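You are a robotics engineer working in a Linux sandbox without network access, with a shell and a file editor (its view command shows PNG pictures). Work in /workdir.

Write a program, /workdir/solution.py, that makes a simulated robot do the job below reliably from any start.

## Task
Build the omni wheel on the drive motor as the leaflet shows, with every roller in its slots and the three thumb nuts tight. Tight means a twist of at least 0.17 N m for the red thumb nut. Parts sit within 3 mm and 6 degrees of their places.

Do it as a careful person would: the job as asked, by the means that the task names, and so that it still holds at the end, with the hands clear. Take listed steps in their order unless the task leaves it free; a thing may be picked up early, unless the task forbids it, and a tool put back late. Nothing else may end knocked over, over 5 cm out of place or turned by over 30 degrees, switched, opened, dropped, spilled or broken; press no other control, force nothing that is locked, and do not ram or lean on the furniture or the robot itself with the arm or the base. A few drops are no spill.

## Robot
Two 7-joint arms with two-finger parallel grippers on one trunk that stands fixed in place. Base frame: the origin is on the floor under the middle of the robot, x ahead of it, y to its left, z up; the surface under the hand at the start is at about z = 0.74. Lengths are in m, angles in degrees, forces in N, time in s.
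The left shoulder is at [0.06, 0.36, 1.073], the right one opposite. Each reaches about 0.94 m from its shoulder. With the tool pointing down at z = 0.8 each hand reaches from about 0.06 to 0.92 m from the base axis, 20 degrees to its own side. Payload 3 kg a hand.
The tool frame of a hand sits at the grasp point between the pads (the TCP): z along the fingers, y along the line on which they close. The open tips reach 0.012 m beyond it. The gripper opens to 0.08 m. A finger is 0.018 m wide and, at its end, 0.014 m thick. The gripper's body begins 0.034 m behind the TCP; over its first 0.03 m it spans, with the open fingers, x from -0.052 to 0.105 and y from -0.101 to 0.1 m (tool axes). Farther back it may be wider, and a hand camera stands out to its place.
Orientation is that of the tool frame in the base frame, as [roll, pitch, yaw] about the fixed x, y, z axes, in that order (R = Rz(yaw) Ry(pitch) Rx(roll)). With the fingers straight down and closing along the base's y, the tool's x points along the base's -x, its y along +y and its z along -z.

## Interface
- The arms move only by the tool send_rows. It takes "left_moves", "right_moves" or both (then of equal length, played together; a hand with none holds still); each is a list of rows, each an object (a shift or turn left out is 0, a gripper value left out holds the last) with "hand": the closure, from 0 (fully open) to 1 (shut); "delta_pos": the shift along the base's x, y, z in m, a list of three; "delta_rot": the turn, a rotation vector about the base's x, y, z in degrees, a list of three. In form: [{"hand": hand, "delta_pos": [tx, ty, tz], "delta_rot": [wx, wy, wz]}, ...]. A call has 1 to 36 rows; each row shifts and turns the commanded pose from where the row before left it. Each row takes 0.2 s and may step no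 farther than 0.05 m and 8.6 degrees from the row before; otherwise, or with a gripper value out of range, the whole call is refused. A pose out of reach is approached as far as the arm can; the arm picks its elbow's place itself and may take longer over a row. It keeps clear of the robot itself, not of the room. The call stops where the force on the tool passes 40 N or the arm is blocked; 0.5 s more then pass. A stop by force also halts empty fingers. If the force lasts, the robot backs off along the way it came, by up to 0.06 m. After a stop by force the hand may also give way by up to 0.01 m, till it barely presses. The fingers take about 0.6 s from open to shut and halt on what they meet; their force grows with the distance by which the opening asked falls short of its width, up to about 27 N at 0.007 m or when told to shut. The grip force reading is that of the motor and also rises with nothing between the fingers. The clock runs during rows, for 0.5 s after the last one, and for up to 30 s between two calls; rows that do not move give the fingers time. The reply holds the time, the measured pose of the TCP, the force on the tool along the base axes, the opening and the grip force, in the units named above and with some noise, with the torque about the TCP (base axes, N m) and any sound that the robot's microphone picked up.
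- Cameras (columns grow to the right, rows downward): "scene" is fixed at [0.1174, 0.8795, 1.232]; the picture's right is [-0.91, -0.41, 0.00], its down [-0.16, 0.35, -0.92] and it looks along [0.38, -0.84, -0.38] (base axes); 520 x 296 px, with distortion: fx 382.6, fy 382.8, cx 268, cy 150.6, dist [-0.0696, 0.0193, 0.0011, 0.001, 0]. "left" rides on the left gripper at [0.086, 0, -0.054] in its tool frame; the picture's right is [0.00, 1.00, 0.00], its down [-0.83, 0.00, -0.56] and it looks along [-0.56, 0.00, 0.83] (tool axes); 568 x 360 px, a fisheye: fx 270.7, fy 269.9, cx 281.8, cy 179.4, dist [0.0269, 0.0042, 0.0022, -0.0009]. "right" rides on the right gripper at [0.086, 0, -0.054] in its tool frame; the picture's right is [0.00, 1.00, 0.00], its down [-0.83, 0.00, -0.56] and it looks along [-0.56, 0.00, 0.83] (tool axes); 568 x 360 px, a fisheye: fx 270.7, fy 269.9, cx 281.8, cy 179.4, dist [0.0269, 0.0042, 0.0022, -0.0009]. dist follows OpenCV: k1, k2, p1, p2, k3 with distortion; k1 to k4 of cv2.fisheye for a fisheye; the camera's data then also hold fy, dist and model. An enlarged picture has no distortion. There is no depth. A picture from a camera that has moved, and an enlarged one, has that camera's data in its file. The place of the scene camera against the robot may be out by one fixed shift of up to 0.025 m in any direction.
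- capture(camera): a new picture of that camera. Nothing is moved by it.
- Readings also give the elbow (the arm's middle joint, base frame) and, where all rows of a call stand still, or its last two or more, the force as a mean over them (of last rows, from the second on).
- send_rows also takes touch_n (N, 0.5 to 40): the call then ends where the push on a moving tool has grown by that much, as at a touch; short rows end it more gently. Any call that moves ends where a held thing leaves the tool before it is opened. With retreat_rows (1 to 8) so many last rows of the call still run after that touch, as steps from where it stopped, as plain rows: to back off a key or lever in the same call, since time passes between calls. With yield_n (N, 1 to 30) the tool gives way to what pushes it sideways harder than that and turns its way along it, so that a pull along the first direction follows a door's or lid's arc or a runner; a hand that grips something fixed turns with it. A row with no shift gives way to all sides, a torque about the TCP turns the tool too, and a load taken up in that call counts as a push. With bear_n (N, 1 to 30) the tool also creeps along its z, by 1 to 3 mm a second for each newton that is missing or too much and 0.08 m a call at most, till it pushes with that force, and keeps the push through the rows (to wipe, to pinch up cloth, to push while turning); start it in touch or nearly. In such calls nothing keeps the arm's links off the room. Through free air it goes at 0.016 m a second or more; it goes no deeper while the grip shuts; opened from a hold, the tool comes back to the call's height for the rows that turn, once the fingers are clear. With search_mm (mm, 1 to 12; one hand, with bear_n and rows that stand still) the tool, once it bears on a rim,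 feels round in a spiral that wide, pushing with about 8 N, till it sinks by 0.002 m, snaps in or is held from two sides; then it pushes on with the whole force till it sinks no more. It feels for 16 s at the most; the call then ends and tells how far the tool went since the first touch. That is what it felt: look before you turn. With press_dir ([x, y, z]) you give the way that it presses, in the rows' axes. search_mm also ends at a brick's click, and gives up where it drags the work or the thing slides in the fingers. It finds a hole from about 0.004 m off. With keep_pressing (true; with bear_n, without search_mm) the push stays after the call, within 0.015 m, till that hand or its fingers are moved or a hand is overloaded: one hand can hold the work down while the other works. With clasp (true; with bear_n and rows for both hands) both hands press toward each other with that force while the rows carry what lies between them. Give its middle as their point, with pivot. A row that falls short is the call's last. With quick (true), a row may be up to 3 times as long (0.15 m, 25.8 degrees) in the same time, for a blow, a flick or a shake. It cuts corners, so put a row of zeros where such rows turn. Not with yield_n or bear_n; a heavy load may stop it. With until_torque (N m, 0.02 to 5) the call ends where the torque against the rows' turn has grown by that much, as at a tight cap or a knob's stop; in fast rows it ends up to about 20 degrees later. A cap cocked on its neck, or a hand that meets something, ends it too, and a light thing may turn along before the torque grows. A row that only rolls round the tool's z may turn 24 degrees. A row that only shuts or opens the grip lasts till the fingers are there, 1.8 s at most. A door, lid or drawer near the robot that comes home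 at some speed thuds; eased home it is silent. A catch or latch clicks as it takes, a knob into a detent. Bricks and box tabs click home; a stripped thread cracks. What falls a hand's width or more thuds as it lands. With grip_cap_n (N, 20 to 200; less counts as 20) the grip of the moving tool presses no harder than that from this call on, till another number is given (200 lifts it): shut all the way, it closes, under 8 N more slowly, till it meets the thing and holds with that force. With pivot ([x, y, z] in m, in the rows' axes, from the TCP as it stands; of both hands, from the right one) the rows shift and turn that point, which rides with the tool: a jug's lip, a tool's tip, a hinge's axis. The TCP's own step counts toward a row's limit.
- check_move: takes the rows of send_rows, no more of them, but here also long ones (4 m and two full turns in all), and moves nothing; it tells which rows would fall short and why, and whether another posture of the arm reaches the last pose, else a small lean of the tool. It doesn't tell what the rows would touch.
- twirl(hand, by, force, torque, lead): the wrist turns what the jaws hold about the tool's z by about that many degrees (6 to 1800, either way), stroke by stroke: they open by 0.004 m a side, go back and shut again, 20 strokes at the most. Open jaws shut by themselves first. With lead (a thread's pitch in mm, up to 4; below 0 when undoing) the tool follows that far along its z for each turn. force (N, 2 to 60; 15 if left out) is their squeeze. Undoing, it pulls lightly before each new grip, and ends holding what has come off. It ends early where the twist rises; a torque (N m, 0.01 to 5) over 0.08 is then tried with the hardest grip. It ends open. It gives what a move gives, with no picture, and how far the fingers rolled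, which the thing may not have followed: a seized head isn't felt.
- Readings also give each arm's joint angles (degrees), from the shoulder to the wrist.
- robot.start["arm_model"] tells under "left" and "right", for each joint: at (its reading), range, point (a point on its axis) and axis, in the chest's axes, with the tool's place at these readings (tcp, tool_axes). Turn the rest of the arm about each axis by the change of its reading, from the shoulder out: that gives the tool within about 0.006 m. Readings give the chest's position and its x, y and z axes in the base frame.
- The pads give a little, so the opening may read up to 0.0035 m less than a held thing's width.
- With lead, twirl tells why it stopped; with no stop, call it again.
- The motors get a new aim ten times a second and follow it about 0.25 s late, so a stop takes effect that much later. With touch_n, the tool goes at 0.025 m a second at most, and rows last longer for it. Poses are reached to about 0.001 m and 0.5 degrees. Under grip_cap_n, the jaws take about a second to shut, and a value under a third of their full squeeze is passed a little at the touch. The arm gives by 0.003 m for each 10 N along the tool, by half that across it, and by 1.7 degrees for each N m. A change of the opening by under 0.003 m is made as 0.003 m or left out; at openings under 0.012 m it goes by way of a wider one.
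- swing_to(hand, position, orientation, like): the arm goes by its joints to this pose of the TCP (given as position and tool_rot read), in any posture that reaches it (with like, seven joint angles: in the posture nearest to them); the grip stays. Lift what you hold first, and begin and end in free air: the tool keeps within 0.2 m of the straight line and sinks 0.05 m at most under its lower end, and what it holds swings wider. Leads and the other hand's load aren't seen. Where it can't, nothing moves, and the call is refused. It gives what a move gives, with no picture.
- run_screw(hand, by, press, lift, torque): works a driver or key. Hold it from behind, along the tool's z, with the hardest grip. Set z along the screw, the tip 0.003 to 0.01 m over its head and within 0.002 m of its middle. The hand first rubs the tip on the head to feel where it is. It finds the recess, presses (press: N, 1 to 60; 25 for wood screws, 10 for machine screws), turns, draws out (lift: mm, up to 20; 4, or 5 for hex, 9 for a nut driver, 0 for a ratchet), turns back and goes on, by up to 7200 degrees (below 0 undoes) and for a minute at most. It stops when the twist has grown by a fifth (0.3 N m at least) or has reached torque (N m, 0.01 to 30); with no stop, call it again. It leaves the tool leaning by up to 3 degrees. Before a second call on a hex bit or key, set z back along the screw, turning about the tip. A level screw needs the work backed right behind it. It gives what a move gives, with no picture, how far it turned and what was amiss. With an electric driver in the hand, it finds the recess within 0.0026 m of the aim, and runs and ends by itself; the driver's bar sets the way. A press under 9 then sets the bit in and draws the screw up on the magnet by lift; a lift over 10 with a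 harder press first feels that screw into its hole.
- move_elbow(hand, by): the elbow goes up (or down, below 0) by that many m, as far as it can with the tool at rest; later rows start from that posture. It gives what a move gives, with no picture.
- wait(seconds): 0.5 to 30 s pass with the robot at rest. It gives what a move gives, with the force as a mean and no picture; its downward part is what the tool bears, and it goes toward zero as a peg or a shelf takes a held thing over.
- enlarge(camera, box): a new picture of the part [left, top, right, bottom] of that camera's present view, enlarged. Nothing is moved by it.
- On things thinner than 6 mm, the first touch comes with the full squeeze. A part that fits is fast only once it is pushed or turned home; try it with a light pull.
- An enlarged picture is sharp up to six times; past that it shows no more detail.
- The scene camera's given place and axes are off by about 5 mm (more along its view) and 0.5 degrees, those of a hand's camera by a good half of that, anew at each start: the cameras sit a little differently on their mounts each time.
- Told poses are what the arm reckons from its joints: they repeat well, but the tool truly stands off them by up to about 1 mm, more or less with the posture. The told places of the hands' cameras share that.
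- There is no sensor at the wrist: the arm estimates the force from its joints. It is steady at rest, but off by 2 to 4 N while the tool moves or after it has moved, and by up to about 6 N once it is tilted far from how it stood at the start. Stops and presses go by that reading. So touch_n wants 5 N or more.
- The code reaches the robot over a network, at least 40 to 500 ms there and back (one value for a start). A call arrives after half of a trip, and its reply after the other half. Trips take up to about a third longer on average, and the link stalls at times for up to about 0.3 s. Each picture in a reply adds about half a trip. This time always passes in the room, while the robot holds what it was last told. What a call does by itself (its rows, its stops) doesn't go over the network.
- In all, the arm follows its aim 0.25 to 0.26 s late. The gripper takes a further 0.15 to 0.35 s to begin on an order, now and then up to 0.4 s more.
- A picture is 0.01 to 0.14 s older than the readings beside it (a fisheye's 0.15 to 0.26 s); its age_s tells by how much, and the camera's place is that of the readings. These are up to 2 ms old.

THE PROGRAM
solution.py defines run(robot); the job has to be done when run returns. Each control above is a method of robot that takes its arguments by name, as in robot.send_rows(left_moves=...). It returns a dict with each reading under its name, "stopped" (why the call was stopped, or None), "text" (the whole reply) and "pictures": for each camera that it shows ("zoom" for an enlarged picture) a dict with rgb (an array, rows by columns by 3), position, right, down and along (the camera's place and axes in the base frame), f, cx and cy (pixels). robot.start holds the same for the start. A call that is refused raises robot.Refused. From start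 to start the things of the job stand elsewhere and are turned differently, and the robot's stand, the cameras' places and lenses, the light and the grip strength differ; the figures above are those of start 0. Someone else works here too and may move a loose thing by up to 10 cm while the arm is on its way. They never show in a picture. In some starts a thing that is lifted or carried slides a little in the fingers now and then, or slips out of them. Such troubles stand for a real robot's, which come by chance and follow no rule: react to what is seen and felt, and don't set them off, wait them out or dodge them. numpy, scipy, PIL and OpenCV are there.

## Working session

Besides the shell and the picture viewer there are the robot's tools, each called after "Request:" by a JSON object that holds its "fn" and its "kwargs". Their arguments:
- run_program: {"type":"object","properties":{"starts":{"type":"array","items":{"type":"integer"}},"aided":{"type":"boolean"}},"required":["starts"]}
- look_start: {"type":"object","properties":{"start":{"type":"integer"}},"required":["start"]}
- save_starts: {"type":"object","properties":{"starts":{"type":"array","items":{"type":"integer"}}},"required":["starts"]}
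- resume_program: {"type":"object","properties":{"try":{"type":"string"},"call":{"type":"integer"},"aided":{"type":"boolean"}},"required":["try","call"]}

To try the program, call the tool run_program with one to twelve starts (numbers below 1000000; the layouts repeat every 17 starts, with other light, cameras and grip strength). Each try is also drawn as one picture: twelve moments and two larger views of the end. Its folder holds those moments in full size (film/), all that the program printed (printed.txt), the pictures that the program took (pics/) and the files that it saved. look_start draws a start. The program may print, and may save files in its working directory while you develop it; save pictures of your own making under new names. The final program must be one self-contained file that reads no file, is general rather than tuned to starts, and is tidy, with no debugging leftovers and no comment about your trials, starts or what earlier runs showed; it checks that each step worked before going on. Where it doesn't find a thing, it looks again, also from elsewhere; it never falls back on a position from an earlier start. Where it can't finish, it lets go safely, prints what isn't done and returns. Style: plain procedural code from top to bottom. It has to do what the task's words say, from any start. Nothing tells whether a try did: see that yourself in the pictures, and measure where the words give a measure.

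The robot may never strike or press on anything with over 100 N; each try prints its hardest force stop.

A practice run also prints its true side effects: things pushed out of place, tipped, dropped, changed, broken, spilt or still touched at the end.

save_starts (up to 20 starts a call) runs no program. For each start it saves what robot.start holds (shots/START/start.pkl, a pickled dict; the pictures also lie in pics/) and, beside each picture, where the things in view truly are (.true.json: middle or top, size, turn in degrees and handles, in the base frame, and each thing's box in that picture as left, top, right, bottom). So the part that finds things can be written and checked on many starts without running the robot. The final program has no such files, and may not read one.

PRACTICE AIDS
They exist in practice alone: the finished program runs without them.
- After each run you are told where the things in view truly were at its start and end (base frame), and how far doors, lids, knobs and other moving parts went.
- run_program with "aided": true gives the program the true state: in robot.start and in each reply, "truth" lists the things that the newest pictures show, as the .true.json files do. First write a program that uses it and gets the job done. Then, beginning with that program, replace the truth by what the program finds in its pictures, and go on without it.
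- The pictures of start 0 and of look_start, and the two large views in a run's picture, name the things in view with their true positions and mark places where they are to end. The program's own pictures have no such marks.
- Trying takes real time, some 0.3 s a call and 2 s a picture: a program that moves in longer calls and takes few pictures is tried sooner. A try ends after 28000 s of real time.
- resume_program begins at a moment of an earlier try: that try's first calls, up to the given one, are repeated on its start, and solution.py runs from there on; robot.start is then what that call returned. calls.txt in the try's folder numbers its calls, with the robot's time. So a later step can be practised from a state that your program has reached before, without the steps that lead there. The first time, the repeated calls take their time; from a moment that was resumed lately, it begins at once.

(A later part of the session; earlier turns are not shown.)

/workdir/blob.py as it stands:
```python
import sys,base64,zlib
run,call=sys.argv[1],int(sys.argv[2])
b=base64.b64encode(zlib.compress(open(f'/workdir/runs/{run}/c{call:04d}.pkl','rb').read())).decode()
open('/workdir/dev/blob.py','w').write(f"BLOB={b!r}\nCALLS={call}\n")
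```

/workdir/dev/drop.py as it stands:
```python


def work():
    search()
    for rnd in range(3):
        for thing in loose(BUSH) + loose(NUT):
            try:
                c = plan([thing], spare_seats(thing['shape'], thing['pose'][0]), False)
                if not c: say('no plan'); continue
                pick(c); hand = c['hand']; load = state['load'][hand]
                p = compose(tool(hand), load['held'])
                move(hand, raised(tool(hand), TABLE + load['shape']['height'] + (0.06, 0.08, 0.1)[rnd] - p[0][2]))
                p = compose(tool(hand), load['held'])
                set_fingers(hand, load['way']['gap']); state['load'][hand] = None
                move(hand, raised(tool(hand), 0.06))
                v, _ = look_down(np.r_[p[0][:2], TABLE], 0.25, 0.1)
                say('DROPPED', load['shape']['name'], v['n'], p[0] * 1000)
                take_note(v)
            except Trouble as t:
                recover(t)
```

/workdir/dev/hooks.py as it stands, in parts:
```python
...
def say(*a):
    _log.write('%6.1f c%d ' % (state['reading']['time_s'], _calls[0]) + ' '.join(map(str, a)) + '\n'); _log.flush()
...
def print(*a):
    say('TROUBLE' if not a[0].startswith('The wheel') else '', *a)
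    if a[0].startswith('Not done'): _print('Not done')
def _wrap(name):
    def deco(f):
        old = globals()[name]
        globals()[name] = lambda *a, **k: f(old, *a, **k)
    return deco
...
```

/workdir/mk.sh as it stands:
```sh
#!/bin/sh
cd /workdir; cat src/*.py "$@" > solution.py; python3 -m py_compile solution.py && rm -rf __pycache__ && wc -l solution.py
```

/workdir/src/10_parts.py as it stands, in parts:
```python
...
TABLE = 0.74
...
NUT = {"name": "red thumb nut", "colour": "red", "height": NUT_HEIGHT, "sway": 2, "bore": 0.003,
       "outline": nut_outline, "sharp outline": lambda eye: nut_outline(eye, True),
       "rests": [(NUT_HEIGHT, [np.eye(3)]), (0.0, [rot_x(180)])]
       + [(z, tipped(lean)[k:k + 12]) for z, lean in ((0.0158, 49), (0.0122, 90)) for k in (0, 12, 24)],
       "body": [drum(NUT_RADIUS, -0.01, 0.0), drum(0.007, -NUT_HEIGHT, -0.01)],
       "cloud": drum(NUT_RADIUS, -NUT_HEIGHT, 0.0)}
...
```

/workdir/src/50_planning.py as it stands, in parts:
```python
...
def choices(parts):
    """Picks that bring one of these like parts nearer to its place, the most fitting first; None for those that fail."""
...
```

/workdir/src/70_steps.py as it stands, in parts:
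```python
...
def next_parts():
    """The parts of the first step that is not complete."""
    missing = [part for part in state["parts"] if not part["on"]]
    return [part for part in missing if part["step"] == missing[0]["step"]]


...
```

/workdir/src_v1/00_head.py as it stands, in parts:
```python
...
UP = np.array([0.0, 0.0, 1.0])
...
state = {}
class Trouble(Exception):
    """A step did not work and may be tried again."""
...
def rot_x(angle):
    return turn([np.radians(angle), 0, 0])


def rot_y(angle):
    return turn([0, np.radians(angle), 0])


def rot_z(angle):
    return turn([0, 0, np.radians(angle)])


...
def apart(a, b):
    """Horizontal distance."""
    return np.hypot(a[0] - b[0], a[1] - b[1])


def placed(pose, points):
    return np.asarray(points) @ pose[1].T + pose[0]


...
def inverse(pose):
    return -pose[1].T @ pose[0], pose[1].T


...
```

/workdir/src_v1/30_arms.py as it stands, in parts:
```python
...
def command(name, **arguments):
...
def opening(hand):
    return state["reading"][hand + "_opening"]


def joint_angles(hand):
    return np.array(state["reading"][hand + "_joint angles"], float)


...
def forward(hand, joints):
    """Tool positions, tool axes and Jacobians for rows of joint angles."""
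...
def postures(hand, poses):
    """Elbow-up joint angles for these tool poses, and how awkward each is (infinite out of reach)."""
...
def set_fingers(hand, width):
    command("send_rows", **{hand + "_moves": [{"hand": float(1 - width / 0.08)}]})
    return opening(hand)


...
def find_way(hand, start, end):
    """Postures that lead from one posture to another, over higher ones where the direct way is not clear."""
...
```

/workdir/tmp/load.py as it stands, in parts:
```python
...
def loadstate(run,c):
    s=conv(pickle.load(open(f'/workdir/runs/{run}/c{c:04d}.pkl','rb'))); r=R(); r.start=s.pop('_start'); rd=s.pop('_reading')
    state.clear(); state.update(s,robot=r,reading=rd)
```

```bash
cd /workdir && python3 blob.py 023_start50 884 && ./mk.sh dev/hooks.py dev/blob.py && grep -n -B3 -A12 "c884 " runs/023_start50/log.txt | cut -c1-200 | head -40
```

```text
1896 solution.py
386-1260.7 c880   shut 0.0229 35.3 [-2.0, -1.5, 0.2]
387-1265.1 c883   ! swing_to stopped (right hand): the held thing left the tool; the commanded pose is now the measured one | heard: thud
388-1265.1 c883 TROUBLE Trying again: the right arm was stopped on its way: stopped (right hand): the held thing left the tool; the commanded pose is now the measured one
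389:1266.8 c884 SEARCH
390-1273.6 c888 note v148 lacking [('red', 1)] loose 0
391-1285.5 c895 note v149 lacking [('red', 1)] loose 0
392-1298.5 c902 note v150 lacking [('red', 1)] loose 0
393-1303.2 c906 note v151 lacking [('red', 1)] loose 0
394-1308.1 c910 note v152 lacking [('red', 1)] loose 0
395-1312.0 c914 note v153 lacking [('red', 1)] loose 0
396-1316.8 c918 note v154 lacking [('red', 1)] loose 0
397-1322.4 c922 note v155 lacking [('red', 1)] loose 0
398-1327.6 c926 note v156 lacking [('red', 1)] loose 0
399-1331.9 c930 note v157 lacking [('red', 1)] loose 0
400-1336.0 c934 note v158 lacking [('red', 1)] loose 0
401-1340.6 c938 note v159 lacking [('red', 1)] loose 0
```

Request:
{"fn": "resume_program", "kwargs": {"try": "023_start50", "call": 884}}

```text
start 50: the program ran to its end; ended at 1578 s after 210 calls; force stops 0; side effects: none; picture: runs/025_start50/film.png
truly, at the start (base frame, m): drive motor middle [0.52, -0.006, 0.806], turned -97.0 degrees; brass bush middle [0.368, 0.055, 0.762], turned 17.0 degrees; grey star plate middle [0.396, 0.207, 0.746], turned -86.0 degrees; orange star plate middle [0.575, 0.205, 0.754], turned -86.0 degrees; white star plate middle [0.569, 0.416, 0.744], turned -167.0 degrees; clamp ring middle [0.356, -0.033, 0.743], turned -82.0 degrees; blue roller middle [0.406, -0.122, 0.752], turned -172.0 degrees; blue roller middle [0.552, -0.212, 0.758], turned -92.0 degrees; blue roller middle [0.639, -0.051, 0.752], turned 86.0 degrees; blue roller middle [0.429, -0.437, 0.752], turned -31.0 degrees; blue roller middle [0.708, -0.281, 0.752], turned -144.0 degrees; blue roller middle [0.685, -0.387, 0.752], turned 39.0 degrees; blue roller middle [0.571, -0.143, 0.758], turned 0.0 degrees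; blue roller middle [0.646, -0.198, 0.752], turned -178.0 degrees; blue roller middle [0.339, -0.174, 0.752], turned 75.0 degrees; blue roller middle [0.408, -0.221, 0.752], turned 141.0 degrees
truly, at the end (base frame, m): drive motor middle [0.52, -0.007, 0.806], turned -98.0 degrees; brass bush middle [0.52, -0.007, 0.828], turned -17.0 degrees; grey star plate middle [0.521, -0.007, 0.812], turned -97.0 degrees; orange star plate middle [0.521, -0.007, 0.832], turned -38.0 degrees; white star plate middle [0.521, -0.007, 0.849], turned 142.0 degrees; clamp ring middle [0.521, -0.007, 0.857], turned -37.0 degrees; blue roller middle [0.528, 0.055, 0.814], turned 173.0 degrees; blue roller middle [0.578, 0.017, 0.814], turned -67.0 degrees; blue roller middle [0.463, -0.031, 0.814], turned 113.0 degrees; blue roller middle [0.497, 0.051, 0.842], turned 22.0 degrees; blue roller middle [0.583, -0.016, 0.842], turned -97.0 degrees; blue roller middle [0.458, 0.001, 0.842], turned 82.0 degrees; blue roller middle [0.513, -0.069, 0.814], turned -7.0 degrees; blue roller middle [0.545, -0.064, 0.842], turned -158.0 degrees; blue roller middle [0.559, 0.043, 0.842], turned 142.0 degrees; blue roller middle [0.483, -0.057, 0.842], turned 142.0 degrees
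```

```bash
cd /workdir && grep -vE "  roll|  shut|nut z|  feel" runs/025_start50/log.txt | cut -c1-190 | head -50; grep -nE "FALLEN|PICK red|DROPPED red" runs/024_start{0,2,11,13}/log.txt | cut -c1-170
```

```text
1268.0 c885 SEARCH
1274.7 c889 note v0 lacking [] loose 1
1274.7 c889 PICK red thumb nut right cost 4.16 [ 418.3 -315.8  753.5] d 326 lean 6 yaw 8 w 0.024 [  7.  20.   0. 162.  -1.  -8.  -0.]
1282.8 c893   fit v1 red thumb nut q=1.00 [-0.1  0.2 -3.5] mm [-0.   0.1  0.2] deg
1286.5 c896   fit v2 red thumb nut q=0.98 [-0.7  0.2  0.5] mm [-0.   0.  -0.1] deg
1303.7 c908   fit v3 red thumb nut q=0.98 [0.1 0.7 0.3] mm [0.6 1.2 0. ] deg
1303.7 c908   fit v3 clamp ring q=0.92 [ 1.   0.  -1.6] mm [0.3 0.  0.1] deg
1306.7 c911   fit v4 red thumb nut q=0.92 [ 0.2  0.2 -0.5] mm [ 0.2 -2.5 -0. ] deg
1312.7 c916   lowered load-seat [-0.1  0.4  0.3] mm [ 0.4 -0.1  0.5] deg held [-0.8 -0.1  1.3] mm [ 0.1  1.3 -0.7] deg
1317.9 c921   fit v5 red thumb nut q=0.99 [-0.8  0.2 -1.6] mm [-0.1  0.   0. ] deg
1317.9 c921 TIGHTEN
1326.9 c926   fit v6 red thumb nut q=0.92 [-1.1 -0.  -1.3] mm [-0.   0.1 -0. ] deg
1339.6 c933   fit v7 red thumb nut q=1.00 [0.2 0.2 0. ] mm [-0.1 -0.  -0. ] deg
1349.1 c940   fit v8 red thumb nut q=0.96 [ 0.1  0.1 -0.7] mm [-0.1 -0.1  0. ] deg
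1359.1 c947   fit v9 red thumb nut q=0.98 [ 0.1 -0.3 -0.5] mm [-0.3  0.  -0. ] deg
1369.0 c954   fit v10 red thumb nut q=1.00 [-0.1  0.2 -0.7] mm [-0.  -0.1  0. ] deg
1378.8 c961   fit v11 red thumb nut q=0.98 [-0.2 -0.  -0.4] mm [-0.  -0.1  0. ] deg
1388.6 c968   fit v12 red thumb nut q=0.96 [ 0.1  0.1 -0.6] mm [-0.  -0.1 -0. ] deg
1402.5 c976   fit v13 red thumb nut q=0.99 [-0.1 -0.1 -0.4] mm [-0.1 -0.1 -0. ] deg
1414.8 c984   fit v14 red thumb nut q=0.98 [ 0.2 -0.1 -0.5] mm [ 0.  -0.1  0. ] deg
1427.0 c992   fit v15 red thumb nut q=0.98 [-0.   0.1 -0.4] mm [-0.  -0.1  0. ] deg
1439.3 c1000   fit v16 red thumb nut q=0.98 [-0.  -0.1 -0.5] mm [-0.  -0.1 -0. ] deg
1451.9 c1008   fit v17 red thumb nut q=0.99 [-0.1 -0.1 -0.7] mm [-0.1 -0.  -0. ] deg
1464.0 c1016   fit v18 red thumb nut q=0.96 [ 0.  -0.  -0.4] mm [-0.1 -0.1  0. ] deg
1473.4 c1024   fit v19 red thumb nut q=0.98 [0.  0.1 0.1] mm [-0.1 -0.  -0. ] deg
1484.8 c1030 TIGHTEN
1490.2 c1035   fit v20 red thumb nut q=0.95 [-0.4 -0.6 -0.3] mm [ 0.1  0.  -0. ] deg
1505.8 c1043   fit v21 red thumb nut q=0.95 [0.2 0.4 0.4] mm [-0.1 -0.1  0. ] deg
1514.5 c1049 TIGHTEN
1519.6 c1054   fit v22 red thumb nut q=0.90 [ 0.2 -0.6 -0.4] mm [-0.1  0.1 -0. ] deg
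1531.0 c1062   fit v23 red thumb nut q=0.99 [0.1 0.1 0.4] mm [-0.  0. -0.] deg
1541.0 c1068 TIGHTEN
1546.4 c1073   fit v24 red thumb nut q=0.90 [ 0.3  0.6 -2.2] mm [0.  0.1 0. ] deg
1558.8 c1081   fit v25 red thumb nut q=0.99 [-0.3  0.1  0.4] mm [-0. -0. -0.] deg
1566.5 c1087 CHECK_WHEEL
1570.8 c1091   fit v26 clamp ring q=0.98 [ 1.  -0.5 -1.8] mm [-0.1  0.1 -0.8] deg
1570.8 c1091   fit v26 red thumb nut q=0.85 [-0.3  0.5  1.4] mm [ 1.4 -1.4  0. ] deg
1570.8 c1091   fit v26 red thumb nut q=0.98 [-0.4  0.3  0.3] mm [0.1 0.5 0. ] deg
1570.8 c1091   fit v26 red thumb nut q=0.88 [0.1 0.2 2.3] mm [ 0.1 -2.  -0. ] deg
1570.8 c1091 DONE [520.4  -5.9 740. ] -97.4
1570.8 c1091 WITHDRAW
runs/024_start0/log.txt:7:  97.0 c52 PICK red thumb nut right cost 2.01 [ 581.2 -162.8  756.1] d 198 lean 0 yaw 15 w 0.024 [ 21.  34.   0. 123.  -0.  22.   6.]
runs/024_start0/log.txt:13: 135.6 c74 DROPPED red thumb nut v14 [ 555.3 -148.2  884.1]
runs/024_start0/log.txt:15: 135.6 c74 PICK red thumb nut right cost 2.15 [ 281.7 -125.1  756.9] d 152 lean 15 yaw 60 w 0.024 [ 47.  16.   0. 157.  -9.  21.  -4.]
runs/024_start0/log.txt:18: 148.3 c79 PICK red thumb nut right cost 1.23 [523.2 -25.  759.3] d 111 lean 0 yaw -30 w 0.024 [ 36.  35.   0. 120.  -0.  24.  66.]
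runs/024_start0/log.txt:24: 174.5 c98 DROPPED red thumb nut v18 [508.3 -27.9 883.1]
runs/024_start0/log.txt:26: 174.5 c98 FALLEN red thumb nut [502.5  13.1 752.5] lean 90
runs/024_start0/log.txt:27: 174.5 c98 PICK red thumb nut right cost 3.14 [502.5  13.1 752.5] d 109 lean 18 yaw -125 w 0.024 [  41.   42.    0.  104.   -5.   52. -190.]
runs/024_start0/log.txt:59: 316.2 c184 FALLEN white star plate [448.9  72.5 776. ] lean 6
runs/024_start0/log.txt:60: 316.2 c184 FALLEN red thumb nut [513.4   3.2 752.2] lean 90
runs/024_start0/log.txt:68: 353.4 c206 FALLEN red thumb nut [512.    3.7 752.2] lean 90
runs/024_start2/log.txt:7: 111.7 c50 PICK red thumb nut right cost 1.20 [531.8  61.6 758.4] d 111 lean 0 yaw 60 w 0.024 [ 42.  42.   0. 106.  -0.  32. -18.]
runs/024_start2/log.txt:11: 135.6 c58 PICK red thumb nut right cost 2.56 [ 354.1 -239.3  758.2] d 436 lean 15 yaw 30 w 0.024 [ 22.  16.   0. 158.  -6.  21.  -2.]
runs/024_start2/log.txt:17: 168.5 c78 DROPPED red thumb nut v16 [421.8 -92.6 893.3]
runs/024_start2/log.txt:19: 168.5 c78 FALLEN red thumb nut [437.3 -82.5 752.2] lean 90
runs/024_start11/log.txt:7: 110.5 c52 PICK red thumb nut right cost 2.02 [ 501.1 -430.6  756. ] d 467 lean 0 yaw -12 w 0.024 [ -9.  25.   0. 145.   1.  10.   2.]
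runs/024_start11/log.txt:13: 154.0 c74 DROPPED red thumb nut v14 [ 531.  -283.1  895.2]
runs/024_start11/log.txt:15: 154.0 c74 PICK red thumb nut right cost 2.65 [ 365.1 -331.8  758.5] d 425 lean 15 yaw 0 w 0.024 [  5.  15.   0. 160.   4.  20.   1.]
runs/024_start11/log.txt:21: 192.6 c96 DROPPED red thumb nut v17 [ 460.7 -205.7  894.4]
runs/024_start11/log.txt:23: 192.6 c96 PICK red thumb nut right cost 2.08 [ 404.9 -153.1  756. ] d 260 lean 0 yaw 15 w 0.024 [ 31.  21.   0. 153.   1.   6.  15.]
runs/024_start11/log.txt:29: 229.4 c118 DROPPED red thumb nut v20 [ 416.6 -144.   877.6]
runs/024_start11/log.txt:31: 229.4 c118 FALLEN red thumb nut [ 404.5 -212.2  760.4] lean 49
runs/024_start13/log.txt:7:  93.2 c50 PICK red thumb nut right cost 3.13 [ 286.  -278.5  758.6] d 464 lean 24 yaw 15 w 0.024 [ 19.  12.   0. 165.   4.  27.   1.]
runs/024_start13/log.txt:13: 133.6 c74 DROPPED red thumb nut v14 [ 333.4 -212.6  874.7]
runs/024_start13/log.txt:15: 133.6 c74 PICK red thumb nut right cost 2.03 [ 553.  -239.3  761.2] d 420 lean 0 yaw 30 w 0.024 [ 14.  29.   0. 134.  -0.  18. -16.]
runs/024_start13/log.txt:21: 165.7 c96 DROPPED red thumb nut v17 [ 518.5 -119.6  892. ]
runs/024_start13/log.txt:23: 165.7 c96 PICK red thumb nut right cost 2.26 [298.4 -53.  761.6] d 253 lean 0 yaw 60 w 0.024 [ 52.  19.   0. 155.   0.   5.  -8.]
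runs/024_start13/log.txt:29: 198.1 c118 DROPPED red thumb nut v20 [315.4 -21.1 883.2]
```

```bash
cd /workdir && cat > dev/stress.py <<'EOF'


_rng = []
_ODDS = {'blue roller': 0.07, 'red thumb nut': 0.55, 'brass bush': 0.25}
_drops = [0]
@_wrap('swing')
def _(old, hand, pose):
    load = state['load'][hand]
    if not load or load.get('swung') or load['tries'] <= 0 or _drops[0] >= 6:
        return old(hand, pose)
    load['swung'] = True
    if not _rng: _rng.append(np.random.default_rng(int(abs(state['motor'][0][0]) * 1e6)))
    rng = _rng[0]
    odds = _ODDS.get(load['shape']['name'], 0.22)
    if load['shape'] is NUT and load['way']['penalty'] > 1.4: odds = 0
    if load['shape'] is not NUT and _drops[0] >= 3: odds = 0
    if rng.random() > odds:
        return old(hand, pose)
    _drops[0] += 1
    joints, awkward = postures(hand, [pose])
    start = joint_angles(hand); end = find_way(hand, start, joints[0])[0]
    s = rng.uniform(0.0, 0.85)
    pos, fr, _ = forward(hand, start + np.linspace(0, 1, 101)[:, None] * (end - start))
    i = int(100 * s); j = i + 1
    while j < 100 and np.linalg.norm(pos[j] - pos[i]) < 0.06 and np.trace(fr[i].T @ fr[j]) > 2.9: j += 1
    if i > 3:
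        command('swing_to', hand=hand, position=pos[i].tolist(), like=(start + i / 100 * (end - start)).tolist(), orientation=Rotation.from_matrix(fr[i]).as_euler('xyz', degrees=True).tolist())
    row = {'delta_pos': ((pos[j] - pos[i]) / 3).tolist(), 'delta_rot': (Rotation.from_matrix(fr[j] @ fr[i].T).as_rotvec(degrees=True) / 3).tolist()}
    command('send_rows', **{hand + '_moves': [dict(row, hand=float(max(0, 1 - (load['width'] + 0.006) / 0.08)))] + [row] * 2})
    command('wait', seconds=0.5)
    set_fingers(hand, 0.08); set_fingers(hand, 0.0)
    say('INJECTED', load['shape']['name'], 'at', pos[j] * 1000, 'd %.0f' % (1000 * apart(pos[j], state['motor'][0])), 'opening', opening(hand))
    raise Trouble('injected drop')
@_wrap('note_perched')
def _(old, view):
    k = len(state['things']); old(view)
    for t in state['things'][k:]: say('PERCHED', t['shape']['name'], t['pose'][0] * 1000, 'lean %.0f' % np.degrees(np.arccos(t['pose'][1][2, 2])))
@_wrap('pick')
def _(old, c):
    say('  thing lean %.0f' % np.degrees(np.arccos(c['thing']['pose'][1][2, 2])), 'penalty', c['way']['penalty'])
    return old(c)
EOF
./mk.sh dev/hooks.py dev/stress.py; cat tmp/dry.py | head -40
```

```text
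1935 solution.py
import sys,time,pickle,json,os
os.makedirs('/workdir/tmp/junk/%s'%sys.argv[1],exist_ok=True); os.chdir('/workdir/tmp/junk/%s'%sys.argv[1])
import glob
exec(compile(''.join(open(f).read() for f in sorted(glob.glob('/workdir/src/*.py'))),'sol','exec'))
np.set_printoptions(precision=2,suppress=True)
class Mock:
    Refused=RuntimeError
    def __init__(s,n):
        s.start=pickle.load(open(f'/workdir/shots/{n}/start.pkl','rb')); s.r=dict(s.start,stopped=None); s.swings=0
    def setp(s,h,p,R):
        j,a=postures(h,[(p,R)]); s.r[h+'_position']=p; s.r[h+'_tool_rot']=Rotation.from_matrix(R).as_euler('xyz',degrees=True); s.r[h+'_joint angles']=j[0]
    def send_rows(s,**k):
        for h in HANDS:
            if h+'_moves' in k:
                p,R=tool(h)
                for row in k[h+'_moves']:
                    p=p+row.get('delta_pos',0); R=Rotation.from_rotvec(row.get('delta_rot',[0,0,0]),degrees=True).as_matrix()@R
                    if 'hand' in row: s.r[h+'_opening']=0.08*(1-row['hand']) or W[0]
                s.setp(h,p,R)
        return dict(s.r,stopped='t' if 'until_torque' in k else None)
    def swing_to(s,hand,position,orientation,like):
        s.swings+=1; s.setp(hand,np.array(position),Rotation.from_euler('xyz',orientation,degrees=True).as_matrix()); return dict(s.r)
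W=[0]; out=[]
def look(hand,points): return dict(tool=tool(hand))
def fit_closely(view,shape,guess,*a):
    if shape is NUT and sys._getframe(1).f_code.co_name=='grip_nut': W[0]=0.0235; return (np.r_[guess[0][:2],max(0.8765,guess[0][2]-0.002)],guess[1]),1.0
    return guess,1.0
def inspect(view,part): return (True,seat_of(part)) if part['on'] or any(on_wheel(t['pose']) for t in loose(part['shape'])) else (False,None)
_pick=pick
def pick(c):
    W[0]=c['way']['width']; g=tool_at(c['pose'],c['way']['held'])
    out.append(('' if c['tries'] else '[aside %d]'%(1000*apart(c['pose'][0],state['motor'][0])))+c['thing']['shape']['colour'][:2]+c['hand'][0].upper()+'%.1f/%.0f'%(c['cost'],lean_of(g[1][:,2]))); _pick(c)
_print=print
def print(*a): out.append('{%s}'%' '.join(map(str,a)))
def find_motor_and_leaflet(): pass
def calibrate(hand):
    global V
    V=[]; C=pickle.load(open('/workdir/tmp/cal.pkl','rb'))
    for n in (2,0,1):
        d=pickle.load(open(f'/workdir/runs/009_start{S}/v{n:03d}.pkl','rb')); d['image']=d['image'].astype(np.float32); h=d['side']
```

```bash
cd /workdir && cat tmp/load.py tmp/vs.py; ls tmp/*.py; cat tmp/drop.py | head -50
```

```text
exec(open('/workdir/tmp/common.py').read())
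SH={s['name']:s for s in SHAPES}
def conv(x):
    if isinstance(x,dict): return {k:conv(v) for k,v in x.items()}
    if isinstance(x,list): return [conv(v) for v in x]
    if isinstance(x,str) and x.startswith('@'): return SH[x[1:]]
    return x
class R: pass
def loadstate(run,c):
    s=conv(pickle.load(open(f'/workdir/runs/{run}/c{c:04d}.pkl','rb'))); r=R(); r.start=s.pop('_start'); rd=s.pop('_reading')
    state.clear(); state.update(s,robot=r,reading=rd)
exec(open('/workdir/tmp/load.py').read())
import time
def vstate(run,n):
    v=loadview(run,n); cs=sorted(glob.glob(f'/workdir/runs/{run}/c*.pkl')); loadstate(run,int(cs[-1][-8:-4])) if cs else None
    bare=state.get('bare',[]); state.update(conv(v['state'])); state['bare']=bare; return v
tmp/a.py
tmp/b.py
tmp/ba.py
tmp/bd.py
tmp/cal.py
tmp/clean_v1.py
tmp/col.py
tmp/common.py
tmp/crop.py
tmp/det.py
tmp/det2.py
tmp/dims.py
tmp/dry.py
tmp/dry2.py
tmp/dry3.py
tmp/dry4.py
tmp/e1.py
tmp/e2.py
tmp/e3.py
tmp/e4.py
tmp/e5.py
tmp/e6.py
tmp/ed.py
tmp/ef.py
tmp/fz.py
tmp/geo.py
tmp/insp.py
tmp/load.py
tmp/mock.py
tmp/mont.py
tmp/nutfit.py
tmp/ov.py
tmp/plan_test.py
tmp/rd.py
tmp/sh.py
tmp/sheet.py
tmp/t1.py
tmp/t2.py
tmp/t3.py
tmp/t4.py
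tmp/t5.py
tmp/vs.py
tmp/why.pycat: tmp/drop.py: No such file or directory
```

```bash
cd /workdir && cat > tmp/cov.py <<'EOF'
exec(open('/workdir/tmp/vs.py').read())
np.set_printoptions(precision=2,suppress=True)
run,c=sys.argv[1],int(sys.argv[2])
loadstate(run,c)
m=state['motor'][0]; print('motor',m,'bare',len(state['bare']))
rng=np.random.default_rng(int(sys.argv[3]))
for k in range(int(sys.argv[4])):
    while True:
        p=np.array([rng.uniform(0.28,0.7),rng.uniform(-0.4,0.4),TABLE])
        if apart(p,m)>0.085 and apart(p,m)<0.3 and placed(inverse(state['leaflet']),p)[0]<-0.02: break
    kind=['down','rim','cone','up'][k%4]; a=rng.uniform(0,360)
    pose={'down':(p,rot_x(180)),'rim':(p+0.0122*UP,rot_z(a)@rot_y(90)),'cone':(p+0.0158*UP,rot_z(a)@rot_y(49)),'up':(p+0.016*UP,np.eye(3))}[kind]
    state['things']=[{'shape':NUT,'pose':pose}]
    t=time.process_time(); ch=next(filter(None,choices(next_parts())),None)
    print(kind,p[:2],'d %.0f'%(1000*apart(p,m)), ch and (ch['hand'],round(ch['cost'],1),ch['tries'],ch['way']['penalty']), '%.1fs'%(time.process_time()-t),flush=True)
EOF
(timeout 500 python3 tmp/cov.py 023_start50 884 1 32 > tmp/o1.txt 2>&1 &) ; ls runs/023_start42/c*.pkl | tail -12; timeout 500 python3 tmp/cov.py 023_start50 884 2 32 > tmp/o2.txt 2>&1; sleep 5; sort tmp/o1.txt tmp/o2.txt
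```

```text
runs/023_start42/c0677.pkl
runs/023_start42/c0695.pkl
runs/023_start42/c0802.pkl
runs/023_start42/c0814.pkl
runs/023_start42/c0827.pkl
runs/023_start42/c0926.pkl
runs/023_start42/c0945.pkl
runs/023_start42/c0960.pkl
runs/023_start42/c0979.pkl
runs/023_start42/c0998.pkl
runs/023_start42/c1104.pkl
runs/023_start42/c1123.pkl
cone [ 0.31 -0.01] d 207 ('left', np.float64(2.7), 2, 0.0) 1.4s
cone [ 0.41 -0.04] d 116 None 4.0s
cone [ 0.54 -0.17] d 167 ('right', np.float64(2.1), 2, 0.0) 1.1s
cone [ 0.56 -0.2 ] d 202 ('right', np.float64(2.3), 2, 0.0) 0.9s
cone [ 0.63 -0.17] d 203 ('right', np.float64(4.0), 2, 1.5) 1.3s
cone [ 0.64 -0.05] d 131 None 3.1s
cone [ 0.69 -0.22] d 270 ('right', np.float64(2.4), 2, 0.0) 0.9s
cone [0.4  0.13] d 180 ('right', np.float64(2.7), 2, 0.6) 1.1s
cone [0.43 0.01] d 95 None 4.1s
cone [0.53 0.21] d 218 ('right', np.float64(3.0), 2, 0.3) 1.0s
cone [0.53 0.27] d 277 ('right', np.float64(2.8), 2, 0.3) 1.6s
cone [0.54 0.22] d 228 ('right', np.float64(2.7), 2, 0.6) 1.2s
cone [0.57 0.23] d 240 ('left', np.float64(2.7), 2, 0.0) 0.9s
cone [0.64 0.11] d 167 ('right', np.float64(4.0), 2, 1.5) 1.4s
cone [0.69 0.08] d 192 ('right', np.float64(3.9), 2, 1.5) 1.0s
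cone [0.69 0.09] d 197 ('right', np.float64(3.8), 2, 1.5) 1.0s
down [ 0.32 -0.04] d 200 ('right', np.float64(4.8), 0, 2.5) 8.8s
down [ 0.34 -0.01] d 176 ('right', np.float64(4.7), 0, 2.5) 10.1s
down [ 0.39 -0.16] d 202 ('right', np.float64(4.8), 0, 2.5) 9.9s
down [ 0.4  -0.15] d 187 ('right', np.float64(4.8), 0, 2.5) 9.6s
down [ 0.41 -0.06] d 122 ('right', np.float64(4.1), 0, 2.5) 11.1s
down [ 0.44 -0.11] d 127 ('right', np.float64(4.2), 0, 2.5) 10.1s
down [ 0.53 -0.19] d 187 ('right', np.float64(4.8), 0, 2.5) 9.1s
down [ 0.57 -0.13] d 134 ('right', np.float64(4.3), 0, 2.5) 9.2s
down [ 0.57 -0.26] d 257 ('right', np.float64(4.8), 0, 2.5) 8.8s
down [ 0.6  -0.18] d 186 ('right', np.float64(4.8), 0, 2.5) 9.4s
down [ 0.65 -0.02] d 130 None 8.6s
down [0.39 0.21] d 252 ('left', np.float64(5.4), 0, 2.5) 11.6s
down [0.46 0.11] d 128 ('right', np.float64(4.7), 0, 2.5) 9.8s
down [0.47 0.13] d 148 ('right', np.float64(4.9), 0, 2.5) 9.5s
down [0.47 0.24] d 254 ('left', np.float64(5.4), 0, 2.5) 9.1s
down [0.48 0.16] d 166 ('right', np.float64(5.1), 0, 2.5) 10.4s
motor [ 0.52 -0.01  0.74] bare 134
motor [ 0.52 -0.01  0.74] bare 134
rim [ 0.33 -0.1 ] d 207 ('left', np.float64(5.0), 2, 1.5) 1.5s
rim [ 0.37 -0.05] d 157 None 2.4s
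rim [ 0.4  -0.27] d 293 ('right', np.float64(3.8), 2, 1.5) 1.0s
rim [ 0.51 -0.14] d 131 ('right', np.float64(3.2), 2, 1.5) 1.4s
rim [ 0.55 -0.1 ] d 94 None 3.0s
rim [ 0.57 -0.09] d 94 None 3.3s
rim [ 0.6  -0.28] d 287 ('right', np.float64(3.7), 2, 1.5) 1.1s
rim [0.28 0.12] d 266 ('right', np.float64(4.8), 2, 1.5) 1.0s
rim [0.3  0.16] d 278 ('right', np.float64(4.9), 2, 1.5) 0.9s
rim [0.32 0.08] d 218 ('right', np.float64(4.3), 2, 1.5) 1.2s
rim [0.46 0.07] d 99 None 2.5s
rim [0.51 0.23] d 240 ('right', np.float64(4.1), 2, 1.5) 1.0s
rim [0.61 0.23] d 253 ('right', np.float64(3.9), 2, 1.5) 1.9s
rim [0.64 0.24] d 271 ('left', np.float64(4.4), 2, 1.5) 1.0s
rim [0.65 0.14] d 199 None 2.6s
rim [0.67 0.2 ] d 257 ('right', np.float64(4.0), 2, 1.5) 1.8s
up [ 0.34 -0.05] d 183 ('right', np.float64(2.0), 2, 0.0) 0.9s
up [ 0.35 -0.1 ] d 194 ('right', np.float64(2.2), 2, 0.0) 0.8s
up [ 0.43 -0.04] d 93 None 4.9s
up [ 0.45 -0.24] d 242 ('right', np.float64(2.1), 2, 0.0) 0.8s
up [ 0.47 -0.15] d 149 ('right', np.float64(1.7), 2, 0.0) 1.2s
up [ 0.61 -0.15] d 165 ('right', np.float64(1.8), 2, 0.0) 0.9s
up [ 0.62 -0.25] d 261 ('right', np.float64(2.0), 2, 0.0) 0.7s
up [0.31 0.11] d 244 ('right', np.float64(2.7), 2, 0.0) 1.1s
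up [0.34 0.  ] d 184 ('right', np.float64(2.1), 2, 0.0) 1.0s
up [0.36 0.08] d 185 ('right', np.float64(2.3), 2, 0.0) 0.9s
up [0.37 0.05] d 161 ('right', np.float64(1.9), 2, 0.0) 1.4s
up [0.39 0.1 ] d 167 ('right', np.float64(2.0), 2, 0.0) 0.9s
up [0.42 0.03] d 104 ('left', np.float64(3.5), 2, 0.6) 1.5s
up [0.51 0.17] d 176 ('right', np.float64(1.9), 2, 0.0) 0.9s
up [0.54 0.26] d 270 ('right', np.float64(2.3), 2, 0.175) 0.8s
up [0.55 0.24] d 251 ('right', np.float64(2.2), 2, 0.0) 0.9s
```

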